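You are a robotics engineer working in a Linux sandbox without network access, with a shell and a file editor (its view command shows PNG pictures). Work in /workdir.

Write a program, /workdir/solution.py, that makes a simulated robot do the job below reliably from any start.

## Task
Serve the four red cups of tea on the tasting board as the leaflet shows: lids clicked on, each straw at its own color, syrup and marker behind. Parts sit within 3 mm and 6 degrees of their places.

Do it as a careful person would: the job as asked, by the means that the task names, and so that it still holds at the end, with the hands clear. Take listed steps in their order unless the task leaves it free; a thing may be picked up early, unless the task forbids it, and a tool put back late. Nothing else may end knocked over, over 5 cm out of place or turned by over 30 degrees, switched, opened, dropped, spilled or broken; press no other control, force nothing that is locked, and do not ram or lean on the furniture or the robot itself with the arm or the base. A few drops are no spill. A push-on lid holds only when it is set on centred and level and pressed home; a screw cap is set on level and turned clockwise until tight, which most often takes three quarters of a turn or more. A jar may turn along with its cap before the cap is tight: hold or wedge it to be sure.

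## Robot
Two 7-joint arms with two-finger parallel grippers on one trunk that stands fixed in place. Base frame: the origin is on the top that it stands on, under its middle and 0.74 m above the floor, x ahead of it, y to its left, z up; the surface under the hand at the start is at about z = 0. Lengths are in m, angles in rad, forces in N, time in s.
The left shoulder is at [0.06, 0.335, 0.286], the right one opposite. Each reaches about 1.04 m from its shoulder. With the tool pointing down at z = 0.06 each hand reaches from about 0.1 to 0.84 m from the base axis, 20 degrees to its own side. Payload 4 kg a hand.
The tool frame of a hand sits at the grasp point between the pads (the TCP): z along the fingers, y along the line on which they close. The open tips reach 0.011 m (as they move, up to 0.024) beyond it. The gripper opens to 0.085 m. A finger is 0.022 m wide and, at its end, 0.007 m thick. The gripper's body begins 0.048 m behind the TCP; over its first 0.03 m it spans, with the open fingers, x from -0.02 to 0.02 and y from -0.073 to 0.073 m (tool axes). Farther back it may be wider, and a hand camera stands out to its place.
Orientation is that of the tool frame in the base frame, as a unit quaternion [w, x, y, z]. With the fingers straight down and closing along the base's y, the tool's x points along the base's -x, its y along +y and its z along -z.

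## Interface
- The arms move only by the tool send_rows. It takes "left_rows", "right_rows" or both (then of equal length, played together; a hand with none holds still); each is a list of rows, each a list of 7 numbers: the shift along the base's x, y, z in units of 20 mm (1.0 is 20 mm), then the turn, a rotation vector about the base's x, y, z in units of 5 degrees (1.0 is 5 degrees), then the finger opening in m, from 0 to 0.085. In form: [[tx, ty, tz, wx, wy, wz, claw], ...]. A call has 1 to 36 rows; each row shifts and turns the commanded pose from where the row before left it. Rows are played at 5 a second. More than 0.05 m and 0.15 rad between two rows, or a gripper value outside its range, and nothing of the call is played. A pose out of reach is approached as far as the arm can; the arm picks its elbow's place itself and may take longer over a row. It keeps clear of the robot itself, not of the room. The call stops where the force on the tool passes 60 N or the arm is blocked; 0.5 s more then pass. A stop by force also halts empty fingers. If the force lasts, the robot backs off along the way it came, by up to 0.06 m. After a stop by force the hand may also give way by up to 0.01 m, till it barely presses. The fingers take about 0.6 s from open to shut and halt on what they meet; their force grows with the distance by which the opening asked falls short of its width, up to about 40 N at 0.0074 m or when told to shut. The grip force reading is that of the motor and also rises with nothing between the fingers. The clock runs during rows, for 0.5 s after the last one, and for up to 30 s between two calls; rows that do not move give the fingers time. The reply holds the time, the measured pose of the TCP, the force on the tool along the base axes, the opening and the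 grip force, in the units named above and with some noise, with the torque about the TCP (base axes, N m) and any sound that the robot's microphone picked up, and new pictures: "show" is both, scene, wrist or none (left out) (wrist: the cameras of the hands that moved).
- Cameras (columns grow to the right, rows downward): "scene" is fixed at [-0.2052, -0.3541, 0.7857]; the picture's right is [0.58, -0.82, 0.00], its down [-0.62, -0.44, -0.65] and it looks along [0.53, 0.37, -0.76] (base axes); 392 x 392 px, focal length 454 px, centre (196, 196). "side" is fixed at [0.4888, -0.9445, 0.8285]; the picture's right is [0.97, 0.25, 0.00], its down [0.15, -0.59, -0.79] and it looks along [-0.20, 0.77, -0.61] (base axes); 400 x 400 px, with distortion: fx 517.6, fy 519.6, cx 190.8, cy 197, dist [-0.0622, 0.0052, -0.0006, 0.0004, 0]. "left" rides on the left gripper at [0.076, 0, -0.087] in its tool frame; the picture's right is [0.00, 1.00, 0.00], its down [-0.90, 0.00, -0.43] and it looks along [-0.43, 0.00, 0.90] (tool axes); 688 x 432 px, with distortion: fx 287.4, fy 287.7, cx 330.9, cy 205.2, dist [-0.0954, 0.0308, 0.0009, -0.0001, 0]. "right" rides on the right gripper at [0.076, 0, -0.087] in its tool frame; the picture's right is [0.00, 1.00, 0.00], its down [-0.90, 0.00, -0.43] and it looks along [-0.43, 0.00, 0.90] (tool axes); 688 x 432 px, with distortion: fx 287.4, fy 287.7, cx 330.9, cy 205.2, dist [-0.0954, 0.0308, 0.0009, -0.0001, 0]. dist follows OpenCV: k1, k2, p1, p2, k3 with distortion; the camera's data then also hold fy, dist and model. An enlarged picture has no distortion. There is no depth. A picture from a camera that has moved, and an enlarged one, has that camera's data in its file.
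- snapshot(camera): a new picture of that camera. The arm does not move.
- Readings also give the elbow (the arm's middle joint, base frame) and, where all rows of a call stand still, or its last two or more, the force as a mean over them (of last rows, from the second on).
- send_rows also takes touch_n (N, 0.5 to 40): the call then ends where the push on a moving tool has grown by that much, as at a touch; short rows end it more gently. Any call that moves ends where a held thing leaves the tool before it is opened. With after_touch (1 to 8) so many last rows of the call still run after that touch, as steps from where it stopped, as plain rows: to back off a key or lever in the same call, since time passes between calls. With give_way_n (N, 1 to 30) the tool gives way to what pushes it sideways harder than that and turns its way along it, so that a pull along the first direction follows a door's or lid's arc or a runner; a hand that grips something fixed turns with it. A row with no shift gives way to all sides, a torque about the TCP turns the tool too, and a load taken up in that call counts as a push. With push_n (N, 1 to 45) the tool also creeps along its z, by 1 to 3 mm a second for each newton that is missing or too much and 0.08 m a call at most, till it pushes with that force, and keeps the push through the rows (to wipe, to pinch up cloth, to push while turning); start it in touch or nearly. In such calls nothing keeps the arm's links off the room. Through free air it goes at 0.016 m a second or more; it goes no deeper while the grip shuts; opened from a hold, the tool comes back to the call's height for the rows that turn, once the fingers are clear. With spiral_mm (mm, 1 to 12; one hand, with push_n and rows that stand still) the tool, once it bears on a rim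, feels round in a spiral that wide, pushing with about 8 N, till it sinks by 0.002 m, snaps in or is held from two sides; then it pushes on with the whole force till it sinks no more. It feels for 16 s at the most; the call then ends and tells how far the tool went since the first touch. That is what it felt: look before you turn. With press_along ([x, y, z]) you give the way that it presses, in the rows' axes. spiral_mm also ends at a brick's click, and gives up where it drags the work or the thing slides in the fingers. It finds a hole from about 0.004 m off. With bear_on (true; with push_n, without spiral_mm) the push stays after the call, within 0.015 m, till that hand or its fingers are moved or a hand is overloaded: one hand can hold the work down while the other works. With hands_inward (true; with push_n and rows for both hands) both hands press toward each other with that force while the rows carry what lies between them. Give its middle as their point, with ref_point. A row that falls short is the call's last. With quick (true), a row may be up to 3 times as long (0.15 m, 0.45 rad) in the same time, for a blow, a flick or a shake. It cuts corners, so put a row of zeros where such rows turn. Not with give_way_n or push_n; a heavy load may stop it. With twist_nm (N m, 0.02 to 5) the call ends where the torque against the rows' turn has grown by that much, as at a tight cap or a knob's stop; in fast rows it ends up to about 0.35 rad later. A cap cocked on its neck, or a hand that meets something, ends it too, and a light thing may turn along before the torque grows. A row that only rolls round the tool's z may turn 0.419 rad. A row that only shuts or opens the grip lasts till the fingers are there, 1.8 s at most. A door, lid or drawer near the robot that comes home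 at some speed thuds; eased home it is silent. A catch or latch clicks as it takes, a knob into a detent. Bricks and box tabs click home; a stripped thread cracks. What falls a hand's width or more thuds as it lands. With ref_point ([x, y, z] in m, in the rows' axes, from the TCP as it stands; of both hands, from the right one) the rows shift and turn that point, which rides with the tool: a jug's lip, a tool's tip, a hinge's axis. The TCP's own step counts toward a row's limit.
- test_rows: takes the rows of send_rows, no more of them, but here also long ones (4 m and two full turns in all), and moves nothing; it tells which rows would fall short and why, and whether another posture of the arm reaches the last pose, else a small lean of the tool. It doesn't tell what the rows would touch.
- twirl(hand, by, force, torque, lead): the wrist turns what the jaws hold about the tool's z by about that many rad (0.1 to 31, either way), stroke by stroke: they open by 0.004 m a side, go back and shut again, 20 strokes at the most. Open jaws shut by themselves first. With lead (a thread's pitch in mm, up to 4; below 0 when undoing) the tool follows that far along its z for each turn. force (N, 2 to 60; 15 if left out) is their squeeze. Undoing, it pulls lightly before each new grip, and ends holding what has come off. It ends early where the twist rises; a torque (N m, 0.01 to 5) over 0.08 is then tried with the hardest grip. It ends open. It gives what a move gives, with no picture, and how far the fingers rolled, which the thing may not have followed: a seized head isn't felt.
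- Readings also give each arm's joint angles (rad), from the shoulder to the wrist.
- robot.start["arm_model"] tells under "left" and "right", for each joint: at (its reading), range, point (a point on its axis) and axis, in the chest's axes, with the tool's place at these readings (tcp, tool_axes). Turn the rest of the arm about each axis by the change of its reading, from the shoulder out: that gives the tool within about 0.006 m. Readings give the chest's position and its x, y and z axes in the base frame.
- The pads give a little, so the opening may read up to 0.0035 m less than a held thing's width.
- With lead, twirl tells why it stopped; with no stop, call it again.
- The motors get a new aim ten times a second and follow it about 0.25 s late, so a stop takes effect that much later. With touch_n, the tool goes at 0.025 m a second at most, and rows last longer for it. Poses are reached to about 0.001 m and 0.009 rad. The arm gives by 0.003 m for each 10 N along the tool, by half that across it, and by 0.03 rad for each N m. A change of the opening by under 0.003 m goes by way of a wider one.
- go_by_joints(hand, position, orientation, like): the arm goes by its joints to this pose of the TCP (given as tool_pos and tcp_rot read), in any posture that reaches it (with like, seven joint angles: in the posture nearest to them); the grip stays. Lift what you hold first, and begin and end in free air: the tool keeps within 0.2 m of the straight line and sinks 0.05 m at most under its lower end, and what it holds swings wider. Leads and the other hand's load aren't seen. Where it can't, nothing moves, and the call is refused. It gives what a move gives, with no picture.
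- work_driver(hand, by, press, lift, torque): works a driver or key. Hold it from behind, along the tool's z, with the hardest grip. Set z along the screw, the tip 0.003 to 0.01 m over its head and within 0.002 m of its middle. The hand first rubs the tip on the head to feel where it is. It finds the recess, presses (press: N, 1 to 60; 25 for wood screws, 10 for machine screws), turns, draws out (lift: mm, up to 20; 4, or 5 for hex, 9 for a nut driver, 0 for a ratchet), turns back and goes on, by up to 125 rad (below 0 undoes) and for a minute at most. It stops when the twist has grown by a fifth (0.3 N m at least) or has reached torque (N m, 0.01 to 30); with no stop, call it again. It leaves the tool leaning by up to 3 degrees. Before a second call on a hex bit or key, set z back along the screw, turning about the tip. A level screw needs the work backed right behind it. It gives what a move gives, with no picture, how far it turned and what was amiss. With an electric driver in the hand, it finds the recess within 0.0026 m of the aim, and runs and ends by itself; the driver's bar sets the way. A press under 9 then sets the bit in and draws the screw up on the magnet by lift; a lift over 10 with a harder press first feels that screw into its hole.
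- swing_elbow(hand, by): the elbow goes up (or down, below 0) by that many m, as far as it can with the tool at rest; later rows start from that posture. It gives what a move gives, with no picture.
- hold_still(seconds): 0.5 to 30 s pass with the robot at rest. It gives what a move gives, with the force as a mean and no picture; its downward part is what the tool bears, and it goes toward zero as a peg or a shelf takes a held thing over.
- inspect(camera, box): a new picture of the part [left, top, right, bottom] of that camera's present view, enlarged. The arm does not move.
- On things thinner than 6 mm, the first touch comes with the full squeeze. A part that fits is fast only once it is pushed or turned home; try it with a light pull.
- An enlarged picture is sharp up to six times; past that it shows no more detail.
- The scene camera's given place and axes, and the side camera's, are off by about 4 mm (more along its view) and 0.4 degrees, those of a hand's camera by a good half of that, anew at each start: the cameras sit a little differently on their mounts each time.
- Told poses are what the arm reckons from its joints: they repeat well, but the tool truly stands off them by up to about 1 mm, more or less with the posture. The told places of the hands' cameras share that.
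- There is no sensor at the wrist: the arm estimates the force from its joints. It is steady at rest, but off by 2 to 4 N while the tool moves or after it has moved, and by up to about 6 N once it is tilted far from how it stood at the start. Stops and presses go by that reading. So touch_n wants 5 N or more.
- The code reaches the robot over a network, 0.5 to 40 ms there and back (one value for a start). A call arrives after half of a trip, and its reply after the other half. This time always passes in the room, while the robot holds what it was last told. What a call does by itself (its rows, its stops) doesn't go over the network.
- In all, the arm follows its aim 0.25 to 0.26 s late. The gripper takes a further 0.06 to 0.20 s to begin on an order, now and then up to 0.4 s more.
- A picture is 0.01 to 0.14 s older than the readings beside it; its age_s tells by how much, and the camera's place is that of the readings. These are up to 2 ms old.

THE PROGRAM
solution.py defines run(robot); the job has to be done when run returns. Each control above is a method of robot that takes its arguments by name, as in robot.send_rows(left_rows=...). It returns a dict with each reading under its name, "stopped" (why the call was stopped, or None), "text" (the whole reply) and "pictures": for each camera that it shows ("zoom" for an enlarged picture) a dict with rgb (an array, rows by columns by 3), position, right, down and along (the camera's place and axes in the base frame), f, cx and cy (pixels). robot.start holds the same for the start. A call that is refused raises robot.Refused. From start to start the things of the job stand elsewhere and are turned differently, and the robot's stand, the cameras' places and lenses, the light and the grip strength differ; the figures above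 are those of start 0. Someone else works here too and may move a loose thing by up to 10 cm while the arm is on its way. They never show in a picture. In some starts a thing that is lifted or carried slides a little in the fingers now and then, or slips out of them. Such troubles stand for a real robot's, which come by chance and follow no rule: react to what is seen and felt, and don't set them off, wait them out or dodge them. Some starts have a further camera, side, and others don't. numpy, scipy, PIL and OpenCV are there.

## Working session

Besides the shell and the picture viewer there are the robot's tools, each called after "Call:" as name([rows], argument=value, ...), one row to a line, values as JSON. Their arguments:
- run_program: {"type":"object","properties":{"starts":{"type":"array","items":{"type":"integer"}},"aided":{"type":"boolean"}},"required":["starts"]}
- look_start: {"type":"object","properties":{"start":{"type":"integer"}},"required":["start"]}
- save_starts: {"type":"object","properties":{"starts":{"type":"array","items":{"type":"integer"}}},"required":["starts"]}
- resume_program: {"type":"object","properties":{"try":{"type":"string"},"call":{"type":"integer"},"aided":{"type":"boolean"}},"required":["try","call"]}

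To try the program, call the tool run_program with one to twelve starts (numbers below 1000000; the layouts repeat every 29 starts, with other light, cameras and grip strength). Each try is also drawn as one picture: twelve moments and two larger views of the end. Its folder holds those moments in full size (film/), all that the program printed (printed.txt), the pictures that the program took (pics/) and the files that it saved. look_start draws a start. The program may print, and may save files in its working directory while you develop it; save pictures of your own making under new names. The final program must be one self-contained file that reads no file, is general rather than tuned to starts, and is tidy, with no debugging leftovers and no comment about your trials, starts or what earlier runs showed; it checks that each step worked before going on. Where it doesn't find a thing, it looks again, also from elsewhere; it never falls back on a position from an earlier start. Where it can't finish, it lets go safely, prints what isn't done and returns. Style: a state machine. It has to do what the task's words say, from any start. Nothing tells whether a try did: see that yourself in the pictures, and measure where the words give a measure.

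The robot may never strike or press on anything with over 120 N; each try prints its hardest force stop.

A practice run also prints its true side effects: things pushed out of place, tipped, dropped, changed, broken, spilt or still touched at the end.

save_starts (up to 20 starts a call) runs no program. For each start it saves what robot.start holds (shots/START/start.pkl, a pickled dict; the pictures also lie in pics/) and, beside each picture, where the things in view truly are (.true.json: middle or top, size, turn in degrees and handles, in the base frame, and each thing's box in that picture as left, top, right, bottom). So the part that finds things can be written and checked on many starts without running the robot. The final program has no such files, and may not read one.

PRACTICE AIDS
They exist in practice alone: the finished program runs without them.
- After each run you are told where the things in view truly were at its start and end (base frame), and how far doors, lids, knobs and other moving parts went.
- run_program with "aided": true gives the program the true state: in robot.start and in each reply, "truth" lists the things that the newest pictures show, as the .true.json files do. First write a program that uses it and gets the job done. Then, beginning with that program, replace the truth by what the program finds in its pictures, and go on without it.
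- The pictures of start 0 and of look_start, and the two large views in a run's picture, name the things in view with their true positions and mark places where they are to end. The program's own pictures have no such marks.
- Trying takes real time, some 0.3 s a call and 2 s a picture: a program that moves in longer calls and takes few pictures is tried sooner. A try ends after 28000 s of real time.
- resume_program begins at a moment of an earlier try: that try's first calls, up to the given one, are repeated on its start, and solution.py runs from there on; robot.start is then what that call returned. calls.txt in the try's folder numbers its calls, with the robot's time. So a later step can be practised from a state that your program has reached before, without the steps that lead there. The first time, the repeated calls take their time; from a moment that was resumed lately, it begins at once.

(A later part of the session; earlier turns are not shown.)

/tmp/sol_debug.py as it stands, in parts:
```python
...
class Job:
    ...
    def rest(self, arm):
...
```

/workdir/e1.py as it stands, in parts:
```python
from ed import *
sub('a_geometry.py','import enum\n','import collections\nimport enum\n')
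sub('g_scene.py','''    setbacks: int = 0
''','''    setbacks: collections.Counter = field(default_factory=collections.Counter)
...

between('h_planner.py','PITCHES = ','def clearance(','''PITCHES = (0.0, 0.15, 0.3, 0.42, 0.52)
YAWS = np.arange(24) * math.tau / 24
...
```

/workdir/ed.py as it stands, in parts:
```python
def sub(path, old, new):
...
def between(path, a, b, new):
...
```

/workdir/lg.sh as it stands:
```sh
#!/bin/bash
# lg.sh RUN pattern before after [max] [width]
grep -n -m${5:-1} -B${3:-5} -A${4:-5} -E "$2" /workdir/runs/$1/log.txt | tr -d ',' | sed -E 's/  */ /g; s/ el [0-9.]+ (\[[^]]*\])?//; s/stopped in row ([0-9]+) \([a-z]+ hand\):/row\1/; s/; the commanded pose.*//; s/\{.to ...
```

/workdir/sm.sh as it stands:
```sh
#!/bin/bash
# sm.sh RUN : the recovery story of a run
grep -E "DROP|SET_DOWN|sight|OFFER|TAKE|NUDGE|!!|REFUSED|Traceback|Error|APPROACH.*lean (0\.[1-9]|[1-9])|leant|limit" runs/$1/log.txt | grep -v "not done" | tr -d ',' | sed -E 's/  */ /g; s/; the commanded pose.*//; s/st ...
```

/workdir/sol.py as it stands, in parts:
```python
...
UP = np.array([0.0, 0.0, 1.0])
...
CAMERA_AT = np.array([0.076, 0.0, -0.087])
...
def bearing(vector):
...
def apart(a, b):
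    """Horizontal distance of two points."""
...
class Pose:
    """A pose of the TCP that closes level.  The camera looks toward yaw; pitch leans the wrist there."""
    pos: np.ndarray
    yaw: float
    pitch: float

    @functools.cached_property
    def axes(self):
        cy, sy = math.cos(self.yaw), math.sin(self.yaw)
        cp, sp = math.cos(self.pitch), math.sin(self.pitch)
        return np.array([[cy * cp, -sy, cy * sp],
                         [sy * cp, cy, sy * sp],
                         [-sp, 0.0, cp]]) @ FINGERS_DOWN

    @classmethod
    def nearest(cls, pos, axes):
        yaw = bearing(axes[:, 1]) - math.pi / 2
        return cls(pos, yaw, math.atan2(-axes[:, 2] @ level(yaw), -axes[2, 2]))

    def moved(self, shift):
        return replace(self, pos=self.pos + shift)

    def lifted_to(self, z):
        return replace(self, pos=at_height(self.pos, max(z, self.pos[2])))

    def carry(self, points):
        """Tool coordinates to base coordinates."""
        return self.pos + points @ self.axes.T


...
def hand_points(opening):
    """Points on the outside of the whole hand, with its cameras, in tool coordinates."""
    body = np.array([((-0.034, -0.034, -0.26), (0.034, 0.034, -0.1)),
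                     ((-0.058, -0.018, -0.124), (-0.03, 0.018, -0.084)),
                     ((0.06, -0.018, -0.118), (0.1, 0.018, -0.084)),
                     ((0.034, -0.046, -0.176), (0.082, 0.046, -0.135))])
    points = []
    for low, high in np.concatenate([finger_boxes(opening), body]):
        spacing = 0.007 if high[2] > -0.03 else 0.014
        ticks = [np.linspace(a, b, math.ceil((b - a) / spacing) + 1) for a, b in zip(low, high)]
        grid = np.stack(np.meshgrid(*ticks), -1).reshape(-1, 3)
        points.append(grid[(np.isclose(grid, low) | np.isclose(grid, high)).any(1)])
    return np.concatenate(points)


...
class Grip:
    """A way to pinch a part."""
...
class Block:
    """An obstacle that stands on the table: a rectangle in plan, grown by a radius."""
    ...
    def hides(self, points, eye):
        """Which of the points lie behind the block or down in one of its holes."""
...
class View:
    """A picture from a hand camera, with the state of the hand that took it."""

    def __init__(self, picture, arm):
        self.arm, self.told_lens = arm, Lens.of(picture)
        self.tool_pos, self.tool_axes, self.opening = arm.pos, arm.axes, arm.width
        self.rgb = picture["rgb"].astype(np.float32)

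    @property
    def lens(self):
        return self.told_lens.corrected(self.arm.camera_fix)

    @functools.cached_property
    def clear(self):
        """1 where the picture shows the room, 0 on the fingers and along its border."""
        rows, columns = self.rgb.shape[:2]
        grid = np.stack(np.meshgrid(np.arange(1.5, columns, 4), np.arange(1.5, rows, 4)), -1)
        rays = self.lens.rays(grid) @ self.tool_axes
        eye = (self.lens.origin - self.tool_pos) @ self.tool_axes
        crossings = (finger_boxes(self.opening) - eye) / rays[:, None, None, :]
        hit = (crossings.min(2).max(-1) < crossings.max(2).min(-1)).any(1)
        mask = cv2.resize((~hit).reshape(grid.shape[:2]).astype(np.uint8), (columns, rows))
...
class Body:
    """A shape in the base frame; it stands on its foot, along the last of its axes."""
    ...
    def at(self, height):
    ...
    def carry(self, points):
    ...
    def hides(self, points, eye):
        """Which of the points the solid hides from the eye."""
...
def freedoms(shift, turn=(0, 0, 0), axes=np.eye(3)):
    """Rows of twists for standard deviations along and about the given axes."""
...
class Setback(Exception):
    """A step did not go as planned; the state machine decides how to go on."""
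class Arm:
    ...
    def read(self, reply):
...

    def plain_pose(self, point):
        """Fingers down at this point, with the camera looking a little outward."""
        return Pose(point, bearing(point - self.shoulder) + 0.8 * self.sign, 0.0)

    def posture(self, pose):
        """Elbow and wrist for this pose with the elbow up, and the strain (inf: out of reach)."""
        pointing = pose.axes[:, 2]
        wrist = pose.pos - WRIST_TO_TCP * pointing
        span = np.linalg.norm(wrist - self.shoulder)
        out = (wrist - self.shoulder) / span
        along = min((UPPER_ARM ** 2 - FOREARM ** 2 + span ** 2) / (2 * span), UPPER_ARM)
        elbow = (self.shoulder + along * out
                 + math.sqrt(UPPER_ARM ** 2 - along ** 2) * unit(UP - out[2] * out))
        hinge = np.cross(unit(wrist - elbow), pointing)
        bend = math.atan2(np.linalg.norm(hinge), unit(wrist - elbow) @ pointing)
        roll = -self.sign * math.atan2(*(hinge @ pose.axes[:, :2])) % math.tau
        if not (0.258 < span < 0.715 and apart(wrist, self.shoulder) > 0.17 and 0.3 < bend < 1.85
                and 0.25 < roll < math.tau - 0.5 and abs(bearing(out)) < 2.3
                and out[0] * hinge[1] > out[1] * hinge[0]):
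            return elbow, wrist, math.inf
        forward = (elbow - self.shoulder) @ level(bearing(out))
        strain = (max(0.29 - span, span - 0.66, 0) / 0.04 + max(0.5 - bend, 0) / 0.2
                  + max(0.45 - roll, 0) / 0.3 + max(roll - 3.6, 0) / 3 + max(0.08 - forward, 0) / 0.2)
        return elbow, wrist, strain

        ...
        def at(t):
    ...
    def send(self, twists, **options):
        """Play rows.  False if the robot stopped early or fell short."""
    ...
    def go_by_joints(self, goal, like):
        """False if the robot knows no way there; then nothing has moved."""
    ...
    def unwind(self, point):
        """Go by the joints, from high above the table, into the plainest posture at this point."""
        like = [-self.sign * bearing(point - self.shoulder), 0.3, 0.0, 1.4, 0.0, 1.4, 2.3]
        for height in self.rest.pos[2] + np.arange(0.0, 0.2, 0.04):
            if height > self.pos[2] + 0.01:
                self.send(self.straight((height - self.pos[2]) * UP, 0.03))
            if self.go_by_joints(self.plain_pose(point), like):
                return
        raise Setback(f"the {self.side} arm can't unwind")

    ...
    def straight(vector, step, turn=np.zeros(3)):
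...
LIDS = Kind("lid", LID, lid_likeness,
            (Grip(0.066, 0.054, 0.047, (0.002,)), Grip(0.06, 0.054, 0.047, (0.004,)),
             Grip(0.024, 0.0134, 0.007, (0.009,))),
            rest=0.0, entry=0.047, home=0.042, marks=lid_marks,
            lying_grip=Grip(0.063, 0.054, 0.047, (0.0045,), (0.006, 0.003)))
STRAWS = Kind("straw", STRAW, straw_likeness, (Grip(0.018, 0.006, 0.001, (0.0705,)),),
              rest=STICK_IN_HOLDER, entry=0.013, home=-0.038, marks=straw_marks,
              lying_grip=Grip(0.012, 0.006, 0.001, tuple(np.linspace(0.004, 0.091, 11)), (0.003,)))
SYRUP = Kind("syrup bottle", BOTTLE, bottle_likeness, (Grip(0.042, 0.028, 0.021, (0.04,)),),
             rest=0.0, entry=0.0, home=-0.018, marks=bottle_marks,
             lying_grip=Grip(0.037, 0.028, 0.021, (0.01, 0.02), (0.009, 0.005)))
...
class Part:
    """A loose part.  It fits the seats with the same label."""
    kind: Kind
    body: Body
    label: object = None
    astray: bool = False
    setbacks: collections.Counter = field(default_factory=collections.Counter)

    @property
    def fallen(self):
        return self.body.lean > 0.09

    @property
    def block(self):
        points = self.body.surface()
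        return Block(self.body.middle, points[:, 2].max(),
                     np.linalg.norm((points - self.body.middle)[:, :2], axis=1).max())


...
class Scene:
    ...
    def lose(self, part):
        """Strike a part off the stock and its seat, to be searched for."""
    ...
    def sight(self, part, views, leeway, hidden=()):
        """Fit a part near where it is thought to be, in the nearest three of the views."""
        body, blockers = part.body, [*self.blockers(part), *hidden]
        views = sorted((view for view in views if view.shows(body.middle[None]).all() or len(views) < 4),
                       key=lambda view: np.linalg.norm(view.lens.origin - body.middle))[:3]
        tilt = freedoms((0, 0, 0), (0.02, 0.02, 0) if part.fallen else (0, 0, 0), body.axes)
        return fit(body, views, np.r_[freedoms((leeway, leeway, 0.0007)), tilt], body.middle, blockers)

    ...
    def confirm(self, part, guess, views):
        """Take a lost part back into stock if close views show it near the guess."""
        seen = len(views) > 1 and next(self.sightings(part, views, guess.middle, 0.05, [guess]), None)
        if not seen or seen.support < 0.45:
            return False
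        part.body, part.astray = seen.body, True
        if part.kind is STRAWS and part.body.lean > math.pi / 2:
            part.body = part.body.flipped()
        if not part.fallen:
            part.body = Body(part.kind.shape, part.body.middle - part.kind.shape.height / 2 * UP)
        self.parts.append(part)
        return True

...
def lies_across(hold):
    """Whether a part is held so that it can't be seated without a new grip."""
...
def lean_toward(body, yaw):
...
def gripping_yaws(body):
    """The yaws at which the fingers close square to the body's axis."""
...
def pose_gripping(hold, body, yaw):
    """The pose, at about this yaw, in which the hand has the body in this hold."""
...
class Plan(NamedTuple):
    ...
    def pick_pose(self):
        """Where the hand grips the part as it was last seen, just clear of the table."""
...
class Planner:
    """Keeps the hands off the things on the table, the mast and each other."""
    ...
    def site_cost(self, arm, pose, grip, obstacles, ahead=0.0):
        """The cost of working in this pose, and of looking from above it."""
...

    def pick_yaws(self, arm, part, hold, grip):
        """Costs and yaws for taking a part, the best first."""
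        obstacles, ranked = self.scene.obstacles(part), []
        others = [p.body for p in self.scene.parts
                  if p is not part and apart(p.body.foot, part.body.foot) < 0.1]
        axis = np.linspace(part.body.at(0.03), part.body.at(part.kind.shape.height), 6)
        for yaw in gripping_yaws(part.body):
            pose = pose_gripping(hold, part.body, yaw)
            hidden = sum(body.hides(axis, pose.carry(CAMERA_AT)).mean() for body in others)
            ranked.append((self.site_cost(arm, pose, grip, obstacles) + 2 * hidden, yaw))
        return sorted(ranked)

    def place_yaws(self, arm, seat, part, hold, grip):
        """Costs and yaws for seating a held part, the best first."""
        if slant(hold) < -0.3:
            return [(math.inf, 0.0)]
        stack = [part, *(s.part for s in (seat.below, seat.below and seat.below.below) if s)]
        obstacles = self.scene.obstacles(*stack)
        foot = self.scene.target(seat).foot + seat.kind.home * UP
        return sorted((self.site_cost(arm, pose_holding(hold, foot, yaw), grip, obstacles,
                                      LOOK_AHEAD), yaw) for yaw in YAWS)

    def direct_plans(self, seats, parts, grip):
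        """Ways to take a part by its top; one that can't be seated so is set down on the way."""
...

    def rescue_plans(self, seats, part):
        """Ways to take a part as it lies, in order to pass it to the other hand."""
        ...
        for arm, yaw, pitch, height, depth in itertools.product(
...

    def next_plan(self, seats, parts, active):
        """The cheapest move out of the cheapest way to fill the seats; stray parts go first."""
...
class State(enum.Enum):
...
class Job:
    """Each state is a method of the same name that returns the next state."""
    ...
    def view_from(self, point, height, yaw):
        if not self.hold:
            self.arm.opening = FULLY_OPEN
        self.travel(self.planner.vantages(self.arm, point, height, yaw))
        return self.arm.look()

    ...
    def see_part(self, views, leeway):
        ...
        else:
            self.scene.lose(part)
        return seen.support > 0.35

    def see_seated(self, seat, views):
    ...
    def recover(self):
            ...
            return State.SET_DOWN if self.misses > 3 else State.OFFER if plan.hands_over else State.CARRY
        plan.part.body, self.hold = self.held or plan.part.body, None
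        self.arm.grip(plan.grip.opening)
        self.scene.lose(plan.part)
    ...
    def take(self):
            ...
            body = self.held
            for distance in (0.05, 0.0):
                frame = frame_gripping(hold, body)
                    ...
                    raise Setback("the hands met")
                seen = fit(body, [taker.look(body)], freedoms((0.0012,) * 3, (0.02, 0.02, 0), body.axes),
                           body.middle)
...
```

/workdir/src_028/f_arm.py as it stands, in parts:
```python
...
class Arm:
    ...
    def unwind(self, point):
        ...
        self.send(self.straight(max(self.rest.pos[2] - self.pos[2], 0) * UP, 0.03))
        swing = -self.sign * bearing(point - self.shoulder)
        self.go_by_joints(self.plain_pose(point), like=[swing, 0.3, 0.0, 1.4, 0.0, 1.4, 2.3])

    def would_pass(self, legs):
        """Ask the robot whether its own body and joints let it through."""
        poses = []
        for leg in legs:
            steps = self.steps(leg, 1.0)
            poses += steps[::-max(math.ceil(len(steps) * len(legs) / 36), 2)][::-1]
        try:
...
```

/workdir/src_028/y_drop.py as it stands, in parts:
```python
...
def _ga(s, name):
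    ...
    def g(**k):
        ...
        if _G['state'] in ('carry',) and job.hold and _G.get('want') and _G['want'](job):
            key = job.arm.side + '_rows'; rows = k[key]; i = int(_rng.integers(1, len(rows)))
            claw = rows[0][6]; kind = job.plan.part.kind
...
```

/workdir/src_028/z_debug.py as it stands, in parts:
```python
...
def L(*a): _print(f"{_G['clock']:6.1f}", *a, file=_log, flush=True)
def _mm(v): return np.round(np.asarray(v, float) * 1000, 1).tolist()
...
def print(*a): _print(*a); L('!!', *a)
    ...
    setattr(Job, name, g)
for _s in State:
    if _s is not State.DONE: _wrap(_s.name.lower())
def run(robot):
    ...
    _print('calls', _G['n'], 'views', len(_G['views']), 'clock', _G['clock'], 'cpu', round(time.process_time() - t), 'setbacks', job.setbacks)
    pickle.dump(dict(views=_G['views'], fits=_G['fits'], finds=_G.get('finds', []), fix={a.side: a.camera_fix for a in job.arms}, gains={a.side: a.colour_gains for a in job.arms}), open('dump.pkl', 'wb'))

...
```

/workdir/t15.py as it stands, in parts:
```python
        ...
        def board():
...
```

View /workdir/a.png

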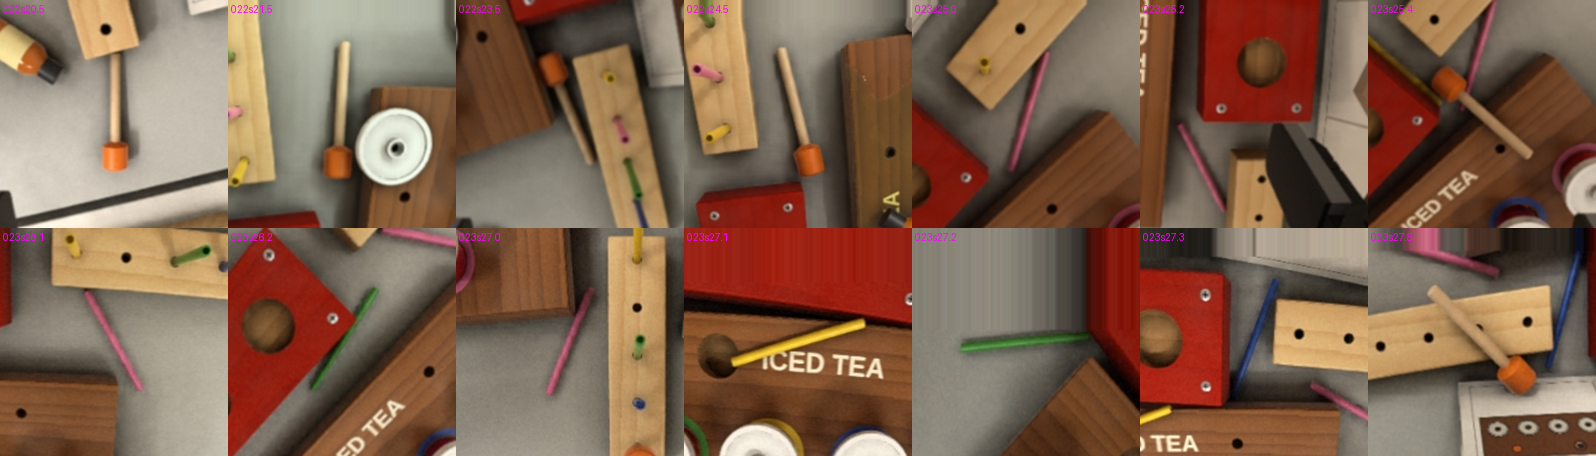

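```bash
cd /workdir && cat > e2.py <<'EOF'
from ed import *
# finer hand model
sub('a_geometry.py','spacing = 0.007 if high[2] > -0.03 else 0.014','spacing = 0.007 if high[2] > -0.09 else 0.014')
sub('a_geometry.py','''    @functools.cached_property
    def points(self):''','''    @property
    def tight(self):
        return replace(self, opening=(self.opening + self.width) / 2)

    @functools.cached_property
    def points(self):''')
sub('g_scene.py','''            (Grip(0.066, 0.054, 0.047, (0.002,)), Grip(0.06, 0.054, 0.047, (0.004,)),
             Grip(0.024, 0.0134, 0.007, (0.009,))),
''','''            (Grip(0.066, 0.054, 0.047, (0.002,)), Grip(0.024, 0.0134, 0.007, (0.009,))),
''')
sub('g_scene.py','np.linspace(0.004, 0.091, 11)), (0.003,)','np.linspace(0.009, 0.086, 12)), (0.003,)')
sub('g_scene.py','''        return Block(self.body.middle, points[:, 2].max(),
                     np.linalg.norm((points - self.body.middle)[:, :2], axis=1).max())''','''        radius = np.linalg.norm((points - self.body.middle)[:, :2], axis=1).max()
        return Block(self.body.middle, points[:, 2].max(), max(radius, 0.004))''')
sub('g_scene.py','''    setbacks: collections.Counter = field(default_factory=collections.Counter)
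''','''    setbacks: collections.Counter = field(default_factory=collections.Counter)
    failed_picks: list = field(default_factory=list)
''')
sub('g_scene.py','(0.02, 0.02, 0) if part.fallen else','(0.02, 0.02, 0) if part.body.lean > 0.04 else')
sub('g_scene.py','''        if not part.fallen:
            part.body = Body(''','''        if part.body.lean < 0.04:
            part.body = Body(''')
between('h_planner.py','    def pick_yaws(','    def place_yaws(','''    def pick_cost(self, arm, part, pose, grip, obstacles):
        """The same for taking a part; a pose like one that has failed costs more."""
        return self.site_cost(arm, pose, grip, obstacles) + sum(
            6 * math.exp(math.cos(pose.yaw - failed.yaw) - 1 - apart(pose.pos, failed.pos) / 0.02)
            for failed in part.failed_picks)

    def pick_yaws(self, arm, part, hold, grip):
        """Costs and yaws for taking a part, the best first."""
        obstacles, ranked = self.scene.obstacles(part), []
        others = [p.body for p in self.scene.parts
                  if p is not part and apart(p.body.foot, part.body.foot) < 0.1]
        axis = np.linspace(part.body.at(0.03), part.body.at(part.kind.shape.height), 6)
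        for yaw in gripping_yaws(part.body):
            pose = pose_gripping(hold, part.body, yaw)
            hidden = sum(body.hides(axis, pose.carry(CAMERA_AT)).mean() for body in others)
            ranked.append((self.pick_cost(arm, part, pose, grip, obstacles) + 2 * hidden, yaw))
        return sorted(ranked)

''')
between('h_planner.py','    def rescue_plans(','    def next_plan(','''    def rescue_plans(self, seats, part, grip):
        """Ways to take a part as it lies, in order to pass it to the other hand."""
        kind, obstacles = part.kind, self.scene.obstacles(part)
        for arm, yaw, pitch, height, depth in itertools.product(
                self.arms, gripping_yaws(part.body), (-0.25, 0.0, 0.25, 0.45), grip.heights, grip.depths):
            hold = kind.hold(grip, pitch, lean_toward(part.body, yaw), height, depth)
            if lies_across(hold):
                cost = (self.pick_cost(arm, part, pose_gripping(hold, part.body, yaw), grip, obstacles)
                        + 6 + 4 * abs(pitch) + 20 * abs(height - kind.shape.height / 2) - 300 * depth)
                yield from (Plan(cost, arm, part, seat, hold, grip, yaw) for seat in seats)

    def plans(self, seats, parts):
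        """All ways to bring the parts to the seats; tight or rare grips only for those left over."""
        kind, plans = parts[0].kind, []
        for grip, tight in itertools.product(kind.grips, (False, True)):
            plans += self.direct_plans(seats, parts, grip.tight if tight else grip)
            for part in filter(lambda part: part.fallen and kind.lying_grip, parts):
                plans += self.rescue_plans(seats, part, kind.lying_grip.tight if tight else kind.lying_grip)
            plans = [plan for plan in plans if plan.cost < math.inf and plan.part.label == plan.seat.label]
            parts = [part for part in parts if all(plan.part is not part for plan in plans)]
            if not parts:
                break
        return plans

''')
between('f_arm.py','    def plain_pose(self, point):','    def posture(','''    def plain_pose(self, point, twist=0.8):
        """Fingers down at this point, with the camera looking outward by the twist."""
        return Pose(point, bearing(point - self.shoulder) + twist * self.sign, 0.0)

''')
between('f_arm.py','''        like = [-self.sign''','''        raise Setback(f"the {self.side} arm can't unwind")''','''        swing = -self.sign * bearing(point - self.shoulder)
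        for height in self.rest.pos[2] + np.arange(0.0, 0.2, 0.05):
            if height > self.pos[2] + 0.01:
                self.send(self.straight((height - self.pos[2]) * UP, 0.03))
            for twist in (0.8, 2.4, 4.0, 5.2):
                if self.go_by_joints(self.plain_pose(point, twist),
                                     like=[swing, 0.3, 0.0, 1.4, 0.0, 1.4, math.pi - twist]):
                    return
''')
sub('k_job.py','''            for distance in (0.05, 0.0):''','''            for distance, leeway in ((0.05, 0.003), (0.0, 0.001)):''')
sub('k_job.py','freedoms((0.0012,) * 3, (0.02','freedoms((leeway,) * 3, (0.02')
sub('k_job.py','''        else:
            self.scene.lose(part)
        return seen.support''','''        else:
            part.setbacks[self.arm] += 1
            self.scene.lose(part)
        return seen.support''')
sub('k_job.py','''        plan.part.body, self.hold = self.held or plan.part.body, None
''','''        if not self.hold:
            plan.part.failed_picks.append(plan.pick_pose())
        plan.part.body, self.hold = self.held or plan.part.body, None
''')
EOF
python3 e2.py
cat > src/w_straws.py <<'EOF'
_G['want'] = lambda job: job.plan.part.kind is STRAWS and job.plan.part not in _G.get('dropped', [])
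_choose = Job.choose
def _ch(self):
    r = _choose(self)
    return State.FINISH if r is State.APPROACH and self.plan.part.kind is SYRUP else r
Job.choose = _ch
MOST_SETBACKS = 16
EOF
sed -i 's/int(_rng.integers(1, len(rows)))/int(_rng.integers(min(3, len(rows) - 1), len(rows)))/' src/y_drop.py
python3 - <<'EOF'
import re
s=open('/workdir/src/z_debug.py').read()
s=s.replace("for _s in State:\n","_np = Planner.next_plan\ndef _npl(self, seats, parts, active):\n    r = _np(self, seats, parts, active)\n    for p in parts:\n        if p.astray and (not r or not r.part.astray):\n            L('   NOPLAN', p.kind.name, _mm(p.body.middle), 'lean', round(math.degrees(p.body.lean)))\n            sc = self.scene; _G.setdefault('noplan', []).append(dict(part=sc.parts.index(p), seated=[sc.parts.index(s.part) if s.part else None for s in sc.seats], board=(sc.board.foot, sc.board.axes), parts=[(q.kind.name, q.label, q.body.foot, q.body.axes) for q in sc.parts], view=len(_G['views']) - 1))\n    return r\nPlanner.next_plan = _npl\nfor _s in State:\n")
s=s.replace("finds=_G.get('finds', []),","finds=_G.get('finds', []), noplan=_G.get('noplan', []),")
open('/workdir/src/z_debug.py','w').write(s)
EOF
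sed -i 's/grep -E "DROP|/grep -E "NOPLAN|DRAG|DROP|/; s/grep -v "not done"/grep -v "not done\\|sight 0.2\\|held thing left"/' sm.sh
./build.sh src/z_debug.py src/y_drop.py src/w_straws.py; python3 -c "
from sol import *
print(len(hand_points(0.02)))"
```

```text
1978
```

Call:
run_program(starts=[6,7,8,9], aided=true)

```text
start 6: the program ran to its end; ended at 1204 s after 710 calls; force stops 0; side effects: none; picture: runs/033_start6/film.png
truly, at the start (base frame, m): tasting board middle [0.201, -0.1, 0.016], turned -90.0 degrees; sample cup middle [0.335, 0.118, 0.049], turned -90.0 degrees; reusable straw middle [0.345, -0.28, 0.055], turned -90.0 degrees; sample cup middle [0.335, 0.043, 0.049], turned -90.0 degrees; reusable straw middle [0.345, -0.208, 0.055], turned -90.0 degrees; sample cup middle [0.335, -0.032, 0.049], turned -90.0 degrees; reusable straw middle [0.345, -0.316, 0.055], turned -90.0 degrees; sample cup middle [0.335, -0.107, 0.049], turned -90.0 degrees; reusable straw middle [0.345, -0.244, 0.055], turned -90.0 degrees; syrup bottle middle [0.482, -0.41, 0.038], turned -90.0 degrees; order marker middle [0.345, -0.352, 0.057], turned -90.0 degrees; cup lid middle [-0.004, -0.214, 0.007], turned -118.0 degrees; cup lid middle [0.122, 0.139, 0.007], turned -83.0 degrees; cup lid middle [0.269, -0.331, 0.007], turned -101.0 degrees; cup lid middle [0.2, 0.115, 0.007], turned -85.0 degrees; leaflet middle [0.512, -0.078, 0.133], turned -88.0 degrees
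truly, at the end (base frame, m): tasting board middle [0.201, -0.1, 0.016], turned -91.0 degrees; sample cup middle [0.177, 0.014, 0.043], turned -47.0 degrees; reusable straw middle [0.178, 0.015, 0.071], turned -135.0 degrees; sample cup middle [0.177, -0.062, 0.043], turned -157.0 degrees; reusable straw middle [0.305, -0.166, 0.02], turned 82.0 degrees; sample cup middle [0.176, -0.136, 0.043], turned -95.0 degrees; reusable straw middle [0.294, -0.199, 0.003], turned -160.0 degrees; sample cup middle [0.174, -0.213, 0.043], turned -1.0 degrees; reusable straw middle [0.174, -0.214, 0.071], turned 45.0 degrees; syrup bottle middle [0.482, -0.41, 0.038], turned -90.0 degrees; order marker middle [0.345, -0.352, 0.057], turned -90.0 degrees; cup lid middle [0.176, -0.136, 0.068], turned 1.0 degrees; cup lid middle [0.177, -0.062, 0.068], turned -85.0 degrees; cup lid middle [0.174, -0.213, 0.068], turned -134.0 degrees; cup lid middle [0.177, 0.014, 0.068], turned -102.0 degrees; thumb knob middle [0.185, 0.481, 0.123], turned -90.0 degrees
carry: the left arm stopped: the held thing left the tool
grasp: the fingers closed to 0.0 m on the straw
grasp: the fingers closed to 0.0 m on the straw
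grasp: the fingers closed to 0.0 m on the straw
grasp: the fingers closed to 0.0 m on the straw
carry: the left arm stopped: the held thing left the tool
carry: the right arm stopped: the held thing left the tool
take: the left arm stopped: stopped in row 11 (right hand): the held thing left the tool; the commanded pose is now the measured one
carry: the right arm stopped: the held thing left the tool
not done: the syrup bottle
not done: the marker
not done: the yellow straw
not done: the blue straw
searches 10
calls 710 views 164 clock 1203.7 cpu 233 setbacks 9

start 7: the program ran to its end; ended at 1430 s after 854 calls; force stops 0; side effects: none; picture: runs/033_start7/film.png
truly, at the start (base frame, m): tasting board middle [0.261, -0.008, 0.016], turned -88.0 degrees; sample cup middle [0.385, 0.217, 0.049], turned -90.0 degrees; reusable straw middle [0.395, -0.18, 0.055], turned -90.0 degrees; sample cup middle [0.385, 0.142, 0.049], turned -90.0 degrees; reusable straw middle [0.395, -0.108, 0.055], turned -90.0 degrees; sample cup middle [0.385, 0.067, 0.049], turned -90.0 degrees; reusable straw middle [0.395, -0.216, 0.055], turned -90.0 degrees; sample cup middle [0.385, -0.008, 0.049], turned -90.0 degrees; reusable straw middle [0.395, -0.144, 0.055], turned -90.0 degrees; syrup bottle middle [0.32, -0.341, 0.038], turned 113.0 degrees; order marker middle [0.395, -0.252, 0.057], turned -90.0 degrees; cup lid middle [0.17, -0.23, 0.007], turned -102.0 degrees; cup lid middle [0.182, 0.226, 0.007], turned -100.0 degrees; cup lid middle [0.293, -0.226, 0.007], turned -18.0 degrees; cup lid middle [0.259, 0.209, 0.007], turned -94.0 degrees; leaflet middle [0.553, 0.087, 0.133], turned -85.0 degrees
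truly, at the end (base frame, m): tasting board middle [0.261, -0.008, 0.016], turned -88.0 degrees; sample cup middle [0.23, 0.105, 0.043], turned 150.0 degrees; reusable straw middle [0.229, 0.105, 0.071], turned -149.0 degrees; sample cup middle [0.235, 0.03, 0.043], turned -95.0 degrees; reusable straw middle [0.235, 0.03, 0.071], turned -106.0 degrees; sample cup middle [0.238, -0.046, 0.043], turned -92.0 degrees; reusable straw middle [0.337, -0.049, 0.003], turned 2.0 degrees; sample cup middle [0.241, -0.123, 0.043], turned -152.0 degrees; reusable straw middle [0.32, -0.057, 0.035], turned -5.0 degrees; syrup bottle middle [0.32, -0.341, 0.038], turned 113.0 degrees; order marker middle [0.395, -0.252, 0.057], turned -90.0 degrees; cup lid middle [0.238, -0.046, 0.068], turned -162.0 degrees; cup lid middle [0.235, 0.03, 0.068], turned 108.0 degrees; cup lid middle [0.241, -0.123, 0.068], turned -78.0 degrees; cup lid middle [0.23, 0.105, 0.068], turned -94.0 degrees; thumb knob middle [0.235, 0.581, 0.123], turned -90.0 degrees
survey: the right arm stopped: out of reach
carry: the right arm stopped: the held thing left the tool
carry: the right arm stopped: the held thing left the tool
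carry: the right arm stopped: the held thing left the tool
offer: the straw can't be made out in the fingers
offer: the straw can't be made out in the fingers
offer: the straw can't be made out in the fingers
offer: the straw can't be made out in the fingers
insert: the green straw met something on its way down
insert: the green straw met something on its way down
insert: the green straw met something on its way down
insert: the green straw met something on its way down
carry: the right arm stopped: the held thing left the tool
a straw is nowhere to be seen
not done: the syrup bottle
not done: the marker
not done: the blue straw
not done: the pink straw
searches 7
calls 854 views 192 clock 1430.4 cpu 248 setbacks 13

start 8: the program ran to its end; ended at 1032 s after 610 calls; force stops 0; side effects: none; picture: runs/033_start8/film.png
truly, at the start (base frame, m): tasting board middle [0.229, 0.01, 0.016], turned -86.0 degrees; sample cup middle [0.385, 0.217, 0.049], turned -90.0 degrees; reusable straw middle [0.395, -0.18, 0.055], turned -90.0 degrees; sample cup middle [0.385, 0.142, 0.049], turned -90.0 degrees; reusable straw middle [0.395, -0.108, 0.055], turned -90.0 degrees; sample cup middle [0.385, 0.067, 0.049], turned -90.0 degrees; reusable straw middle [0.395, -0.216, 0.055], turned -90.0 degrees; sample cup middle [0.385, -0.009, 0.049], turned -91.0 degrees; reusable straw middle [0.395, -0.144, 0.055], turned -90.0 degrees; syrup bottle middle [0.44, -0.134, 0.038], turned -32.0 degrees; order marker middle [0.395, -0.252, 0.057], turned -90.0 degrees; cup lid middle [0.082, -0.123, 0.007], turned 27.0 degrees; cup lid middle [0.066, 0.127, 0.007], turned -103.0 degrees; cup lid middle [0.287, -0.224, 0.007], turned -92.0 degrees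; cup lid middle [0.25, 0.25, 0.007], turned -19.0 degrees; leaflet middle [0.579, 0.005, 0.133], turned -90.0 degrees
truly, at the end (base frame, m): tasting board middle [0.229, 0.01, 0.016], turned -86.0 degrees; sample cup middle [0.196, 0.121, 0.043], turned 151.0 degrees; reusable straw middle [0.195, 0.122, 0.071], turned -125.0 degrees; sample cup middle [0.202, 0.047, 0.043], turned -92.0 degrees; reusable straw middle [0.201, 0.046, 0.071], turned -76.0 degrees; sample cup middle [0.208, -0.029, 0.043], turned -94.0 degrees; reusable straw middle [0.208, -0.029, 0.071], turned 165.0 degrees; sample cup middle [0.214, -0.105, 0.043], turned -154.0 degrees; reusable straw middle [0.213, -0.104, 0.071], turned -87.0 degrees; syrup bottle middle [0.44, -0.134, 0.038], turned -32.0 degrees; order marker middle [0.395, -0.252, 0.057], turned -90.0 degrees; cup lid middle [0.208, -0.029, 0.068], turned 10.0 degrees; cup lid middle [0.202, 0.047, 0.068], turned 110.0 degrees; cup lid middle [0.214, -0.105, 0.068], turned -137.0 degrees; cup lid middle [0.196, 0.121, 0.068], turned -17.0 degrees; thumb knob middle [0.235, 0.581, 0.123], turned -90.0 degrees
carry: the right arm stopped: the held thing left the tool
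carry: the right arm stopped: the held thing left the tool
carry: the right arm stopped: the held thing left the tool
carry: the right arm stopped: the held thing left the tool
not done: the syrup bottle
not done: the marker
searches 4
calls 610 views 121 clock 1032.0 cpu 119 setbacks 4

start 9: the program ran to its end; ended at 986 s after 599 calls; force stops 0; side effects: none; picture: runs/033_start9/film.png
truly, at the start (base frame, m): tasting board middle [0.29, 0.008, 0.016], turned -93.0 degrees; sample cup middle [0.435, 0.217, 0.049], turned -90.0 degrees; reusable straw middle [0.445, -0.18, 0.055], turned -90.0 degrees; sample cup middle [0.435, 0.142, 0.049], turned -90.0 degrees; reusable straw middle [0.445, -0.108, 0.055], turned -90.0 degrees; sample cup middle [0.433, 0.068, 0.049], turned -86.0 degrees; reusable straw middle [0.445, -0.216, 0.055], turned -90.0 degrees; sample cup middle [0.435, -0.008, 0.049], turned -90.0 degrees; reusable straw middle [0.445, -0.144, 0.055], turned -90.0 degrees; syrup bottle middle [0.073, -0.139, 0.038], turned -47.0 degrees; order marker middle [0.445, -0.252, 0.057], turned -90.0 degrees; cup lid middle [0.195, -0.224, 0.007], turned 53.0 degrees; cup lid middle [0.14, 0.13, 0.007], turned -117.0 degrees; cup lid middle [0.375, -0.22, 0.007], turned -117.0 degrees; cup lid middle [0.206, 0.258, 0.007], turned -62.0 degrees; leaflet middle [0.582, -0.026, 0.133], turned -88.0 degrees
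truly, at the end (base frame, m): tasting board middle [0.29, 0.008, 0.016], turned -93.0 degrees; sample cup middle [0.272, 0.122, 0.043], turned -58.0 degrees; reusable straw middle [0.272, 0.122, 0.071], turned 47.0 degrees; sample cup middle [0.266, 0.046, 0.043], turned -147.0 degrees; reusable straw middle [0.266, 0.046, 0.071], turned 33.0 degrees; sample cup middle [0.264, -0.029, 0.043], turned -104.0 degrees; reusable straw middle [0.263, -0.028, 0.071], turned -134.0 degrees; sample cup middle [0.26, -0.104, 0.043], turned -31.0 degrees; reusable straw middle [0.26, -0.104, 0.071], turned -73.0 degrees; syrup bottle middle [0.073, -0.139, 0.038], turned -47.0 degrees; order marker middle [0.445, -0.252, 0.057], turned -90.0 degrees; cup lid middle [0.26, -0.104, 0.068], turned 8.0 degrees; cup lid middle [0.266, 0.046, 0.068], turned 113.0 degrees; cup lid middle [0.264, -0.029, 0.068], turned -90.0 degrees; cup lid middle [0.272, 0.122, 0.068], turned 133.0 degrees; thumb knob middle [0.285, 0.581, 0.123], turned -90.0 degrees
carry: the left arm stopped: the held thing left the tool
carry: the left arm stopped: the held thing left the tool
carry: the left arm stopped: the held thing left the tool
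carry: the right arm stopped: the held thing left the tool
not done: the syrup bottle
not done: the marker
searches 4
calls 599 views 121 clock 986.3 cpu 123 setbacks 4
```

```bash
cd /workdir && ./sm.sh 033_start6 140; echo ---; ./sm.sh 033_start7 140; echo; ./lg.sh 033_start7 "!! survey" 3 2 1 260
```

```text
 381.3 sight 0.05 lid [50 51 52 53] 0.76 [222.3 -311.4 5.8] lean 1 true [223.0 -311.0 7.0] tilt 0 err [-0.7 -0.4 -1.2]
 443.6 DROP straw 10 27
 478.1 sight 0.05 straw [65 66 67 68] 0.87 [300.4 -165.0 20.6] lean 67 true [301.0 -165.0 21.0] tilt 67 err [-0.6 0.0 -0.4]
 501.5 APPROACH the yellow straw right cost 12.1 yaw 5.73 slant 1.43 h 0.089 [337.7 -187.9 2.4] lean 1.18
 510.5 !! grasp: the fingers closed to 0.0 m on the straw
 550.3 sight 0.05 straw [75 76 77 78] 0.88 [304.1 -164.2 19.8] lean 112 true [304.0 -166.0 20.0] tilt 68 err [0.1 1.8 -0.2]
 550.3 APPROACH the yellow straw right cost 19.9 yaw 5.77 slant 1.64 h 0.09 [342.5 -185.8 2.2] lean 1.19
 572.2 !! grasp: the fingers closed to 0.0 m on the straw
 610.7 sight 0.05 straw [85 86 87 88] 0.88 [303.2 -165.2 19.9] lean 68 true [303.0 -166.0 20.0] tilt 68 err [0.2 0.8 -0.1]
 630.6 APPROACH the yellow straw left cost 25.4 yaw 5.78 slant 1.63 h 0.09 [341.8 -186.3 2.0] lean 1.18
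 647.9 !! grasp: the fingers closed to 0.0 m on the straw
 682.8 sight 0.05 straw [95 96 97 98] 0.85 [303.3 -166.0 19.6] lean 111 true [305.0 -166.0 20.0] tilt 69 err [-1.7 -0.0 -0.4]
 682.8 APPROACH the yellow straw left cost 32.4 yaw 5.78 slant 1.65 h 0.09 [342.1 -187.6 2.5] lean 1.2
 703.8 !! grasp: the fingers closed to 0.0 m on the straw
 739.7 sight 0.05 straw [105 106 107 108] 0.87 [303.8 -166.1 19.3] lean 111 true [305.0 -166.0 20.0] tilt 69 err [-1.2 -0.1 -0.7]
 739.7 NOPLAN straw [303.8 -166.1 19.3] lean 69
 766.5 DROP straw 14 15
 806.6 sight 0.05 straw [115 116 117 118] 0.76 [157.4 -162.2 77.8] lean 1 true [158.0 -162.0 80.0] tilt 0 err [-0.6 -0.2 -2.2]
 848.7 NOPLAN straw [303.8 -166.1 19.3] lean 69
 884.9 DROP straw 23 27
 918.0 sight 0.05 straw [130 131 132 133] 0.82 [228.0 18.1 34.3] lean 90 true [228.0 17.0 35.0] tilt 90 err [0.0 1.1 -0.7]
 918.0 APPROACH the green straw right cost 14.1 yaw 4.86 slant 1.32 h 0.084 [235.2 -28.8 34.2] lean 1.57
 938.0 OFFER
 952.6 TAKE
1025.0 sight 0.05 straw [142 143 144 145] 0.79 [242.4 -47.9 34.4] lean 90 true [242.0 -49.0 35.0] tilt 90 err [0.4 1.1 -0.6]
1044.4 APPROACH the green straw left cost 7.0 yaw 2.37 slant -1.56 h 0.03 [276.4 -81.0 34.1] lean 1.56
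1060.3 OFFER
1072.0 TAKE
1125.4 NOPLAN straw [303.8 -166.1 19.3] lean 69
1145.0 DROP straw 15 30
1182.8 sight 0.05 straw [160 161 162 163] 0.71 [293.8 -197.5 2.7] lean 90 true [294.0 -199.0 3.0] tilt 90 err [-0.2 1.5 -0.3]
1182.8 NOPLAN straw [303.8 -166.1 19.3] lean 69
1182.8 NOPLAN straw [293.8 -197.5 2.7] lean 90
---
 19.4 !! survey: the right arm stopped: out of reach
 415.5 DROP straw 26 30
 454.1 sight 0.05 straw [58 59 60 61] 0.74 [309.3 -55.0 29.3] lean 90 true [306.0 -56.0 35.0] tilt 90 err [3.3 1.0 -5.7]
 454.1 NOPLAN straw [309.3 -55.0 29.3] lean 90
 484.3 DROP straw 8 14
 518.3 sight 0.05 straw [68 69 70 71] 0.82 [317.5 -3.3 34.1] lean 90 true [316.0 -3.0 35.0] tilt 90 err [1.5 -0.3 -0.9]
 538.7 APPROACH the yellow straw left cost 8.8 yaw 2.04 slant -1.82 h 0.067 [339.2 -45.6 34.1] lean 1.57
 552.5 OFFER
 559.1 TAKE
 601.3 NOPLAN straw [309.3 -55.0 29.3] lean 90
 621.9 DROP straw 10 27
 659.7 sight 0.05 straw [86 87 88 89] 0.86 [354.2 -77.0 32.0] lean 94 true [353.0 -76.0 33.0] tilt 86 err [1.2 -1.0 -1.0]
 677.3 APPROACH the green straw left cost 6.6 yaw 2.22 slant -1.51 h 0.009 [382.9 -114.7 28.9] lean 1.51
 696.9 OFFER
 708.8 !! offer: the straw can't be made out in the fingers
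 710.0 OFFER
 716.1 !! offer: the straw can't be made out in the fingers
 717.4 OFFER
 723.7 !! offer: the straw can't be made out in the fingers
 724.9 OFFER
 731.3 !! offer: the straw can't be made out in the fingers
 732.5 SET_DOWN
 789.5 sight 0.05 straw [100 101 102 103] 0.64 [276.2 -220.7 1.6] lean 90 true [276.0 -221.0 3.0] tilt 90 err [0.2 0.3 -1.4]
 811.5 APPROACH the green straw right cost 10.7 yaw -1.56 slant -1.81 h 0.032 [275.6 -173.2 1.3] lean 1.56
 824.6 OFFER
 838.5 TAKE
 871.6 #550 REFUSED go_by_joints it found no way there; nothing moved
 885.0 !! insert: the green straw met something on its way down
 890.8 !! insert: the green straw met something on its way down
 896.9 !! insert: the green straw met something on its way down
 902.9 !! insert: the green straw met something on its way down
 904.0 SET_DOWN
 952.8 sight 0.05 straw [121 122 123 124] 0.74 [250.6 174.4 2.0] lean 90 true [251.0 174.0 3.0] tilt 90 err [-0.4 0.4 -1.0]
 973.9 APPROACH the green straw right cost 10.2 yaw -0.52 slant -1.82 h 0.018 [209.4 198.1 2.0] lean 1.57
 995.4 OFFER
1011.9 TAKE
1044.3 #645 REFUSED go_by_joints it found no way there; nothing moved
1066.3 NOPLAN straw [309.3 -55.0 29.3] lean 90
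1092.9 DROP straw 20 27
1130.1 sight 0.05 straw [139 140 141 142] 0.7 [210.0 -61.7 73.1] lean 159 true [235.0 30.0 71.0] tilt 179 err [-25.0 -91.7 2.1]
1148.0 APPROACH the blue straw left cost 5.3 yaw 5.92 slant 0.0 h 0.075 [225.6 -67.7 28.6] lean 0.36
1193.3 sight 0.05 straw [148 149 150 151] 0.28 [35.7 -80.5 119.8] lean 143 true [235.0 30.0 71.0] tilt 179 err [-199.3 -110.5 48.8]
1257.3 sight 0.05 straw [160 161 162 163] 0.37 [260.8 -65.3 75.4] lean 161 true [320.0 -57.0 35.0] tilt 90 err [-59.2 -8.3 40.4]
1278.2 sight 0.05 straw [164 165 166 167] 0.39 [230.6 -66.0 11.0] lean 170 true [320.0 -57.0 35.0] tilt 90 err [-89.4 -9.0 -24.0]
1323.5 sight 0.05 straw [172 173 174 175] 0.18 [255.1 -70.8 66.2] lean 159 true [320.0 -57.0 35.0] tilt 90 err [-64.9 -13.8 31.2]
1344.6 sight 0.05 straw [176 177 178 179] 0.38 [255.2 -69.6 58.6] lean 18 true [320.0 -57.0 35.0] tilt 90 err [-64.8 -12.6 23.6]
1365.8 sight 0.05 straw [180 181 182 183] 0.23 [258.8 -62.6 52.3] lean 11 true [320.0 -57.0 35.0] tilt 90 err [-61.2 -5.6 17.3]
1410.7 sight 0.05 straw [188 189 190 191] 0.44 [224.2 -67.2 34.7] lean 165 true [320.0 -57.0 35.0] tilt 90 err [-95.8 -10.2 -0.3]
1410.7 !! a straw is nowhere to be seen
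1410.7 NOPLAN straw [309.3 -55.0 29.3] lean 90

6- 14.9 #13 r 17r [239.5 -47.3 223.1] F [1.7 0.6 0.4] w 0.0851 0.1 
7- 14.9 test: right hand would fall short: row 2 3 4 5 (row 2: joint 1 at its end (1 is at the shoulder); short by 0.007 m and 0.244 rad; another posture of the arm reaches the last pose)
8- 19.4 #31 r 17r [246.5 -38.5 234.1] F [0.9 2.1 0.8] w 0.0851 0.1 
9: 19.4 !! survey: the right arm stopped: out of reach
10- 19.4 RECOVER
11- 19.4 SURVEY
```

```bash
cd /workdir && ./lg.sh 033_start6 "closed to 0.0 m" 6 0 4 150 | grep -v "GRASP\|colour"; ./lg.sh 033_start6 "!! take" 8 0 1 170
```

```text
379- 506.4 #340 r 2r [274.9 -146.4 92.7] F [-1.6 0.6 0.3] w 0.0116 0.1
380- 508.5 #341 r 8r [274.4 -146.6 60.5] F [-2.1 0.3 -0.3] w 0.0116 0.0T 
381- 508.5 fit straw [70] 0.91 [338.4 -186.0 2.4] d [-0.3 0.8 -0.2] lean [-44.8 27.8] true [301.0 -165.0 21.0] tilt 67 err [0.3 2.0 0.1]
382- 508.5 fit straw [70 69] 0.85 [338.9 -186.6 1.8] d [0.5 -0.6 -0.6] lean [-44.8 27.9] true [301.0 -165.0 21.0] tilt 67 err [0.8 1.5 -0.6]
383- 509.6 #343 r 2r [274.4 -146.5 59.5] F [-2.5 0.2 0.0] w 0.0116 0.0
384- 510.5 #344 r 1r [275.4 -146.7 62.2] F [-0.8 -0.8 8.2] w 0.0 33.6
385: 510.5 !! grasp: the fingers closed to 0.0 m on the straw
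--
407- 569.0 #374 r 2r [278.9 -150.0 93.2] F [-2.9 0.2 -0.7] w 0.0083 0.0
408- 571.1 #375 r 8r [278.6 -150.7 58.5] F [-1.8 -0.4 1.2] w 0.0083 0.1T 
409- 571.1 fit straw [80] 0.87 [342.5 -186.2 2.2] d [0.2 0.0 0.1] lean [-46.3 26.1] true [304.0 -166.0 20.0] tilt 68 err [0.2 1.5 0.0]
410- 571.1 fit straw [80 79] 0.88 [342.3 -186.1 2.1] d [-0.2 0.0 -0.1] lean [-46.2 26.1] true [304.0 -166.0 20.0] tilt 68 err [0.0 1.5 0.1]
411- 572.2 #377 r 1r [279.9 -150.6 60.4] F [-0.8 -1.2 5.5] w 0.0 30.1
412: 572.2 !! grasp: the fingers closed to 0.0 m on the straw
--
439- 643.8 #413 l 2r [275.1 -152.1 91.1] F [-0.5 -1.4 -2.9] w 0.0124 0.0
440- 645.9 #414 l 8r [275.4 -152.1 59.3] F [-2.1 0.3 0.5] w 0.0124 0.0T 
441- 645.9 fit straw [90] 0.88 [340.4 -187.1 2.3] d [0.1 -0.1 0.0] lean [-46.6 25.4] true [303.0 -166.0 20.0] tilt 68 err [-1.2 -0.0 0.3]
442- 645.9 fit straw [90 89] 0.9 [340.2 -186.9 2.5] d [-0.2 0.1 0.2] lean [-46.5 25.3] true [303.0 -166.0 20.0] tilt 68 err [-1.3 0.0 0.7]
443- 647.0 #416 l 2r [276.3 -152.2 58.6] F [-2.0 -0.8 -1.8] w 0.0124 0.1
444- 647.9 #417 l 1r [276.8 -152.9 61.1] F [-1.4 0.1 2.4] w 0.0 29.9heard: thud
445: 647.9 !! grasp: the fingers closed to 0.0 m on the straw
--
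467- 700.4 #447 l 2r [277.9 -151.6 90.9] F [0.6 -1.6 -1.8] w 0.0121 0.1
468- 702.5 #448 l 8r [278.3 -151.0 58.3] F [-1.9 0.6 -1.6] w 0.0121 0.0T 
469- 702.5 fit straw [100] 0.9 [342.0 -187.0 2.3] d [0.1 -0.1 -0.0] lean [-46.5 26.0] true [305.0 -166.0 20.0] tilt 69 err [-1.5 0.5 -0.2]
470- 702.5 fit straw [100 99] 0.9 [341.9 -186.9 2.4] d [-0.2 0.1 0.1] lean [-46.5 25.9] true [305.0 -166.0 20.0] tilt 69 err [-1.7 0.6 0.0]
471- 703.8 #450 l 1r [279.0 -151.7 60.3] F [0.6 -2.9 3.5] w 0.0 31.6
472: 703.8 !! grasp: the fingers closed to 0.0 m on the straw
606- 963.5 #589 l 12r [360.4 127.7 451.7] F [-3.3 -0.6 -0.4] w 0.018 0.1 T 
607- 963.5 fit straw [137] 0.66 [358.0 -0.1 370.3] d [-2.2 -10.5 1.5] lean [2.0 46.9] true [361.0 49.0 398.0] tilt 129 err [-1.4 -10.2 -0.4]
608- 964.5 #591 l 2r [362.8 118.5 454.1] F [-1.7 -0.6 -1.3] w 0.018 0.1
609- 967.2 #592 l 12r [362.6 84.0 428.5] F [-1.1 0.5 -3.2] w 0.018 0.0 T heard: thud thud | row11 the held thing left the tool
610- 968.0 #593 l 1r [362.5 83.9 428.4] F [-1.2 0.4 -3.1] w 0.018 0.0
611- 969.9 #594 l 7r [365.9 158.0 479.5] F [-0.6 -1.5 -1.6] w 0.018 0.1
612- 977.5 #595 go_by_joints [235.2 604.3 359.4] el [0.0622 0.3458 0.7062] [-1.11 0.04 -0.11 1.65 0.0 1.45 2.34] 
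613- 988.8 #596 go_by_joints [360.6 0.2 389.7] el [0.161 -0.243 0.685] [0.75 0.32 -0.11 1.2 0.03 1.62 2.32] 
614: 988.8 !! take: the left arm stopped: row11 the held thing left the tool
```

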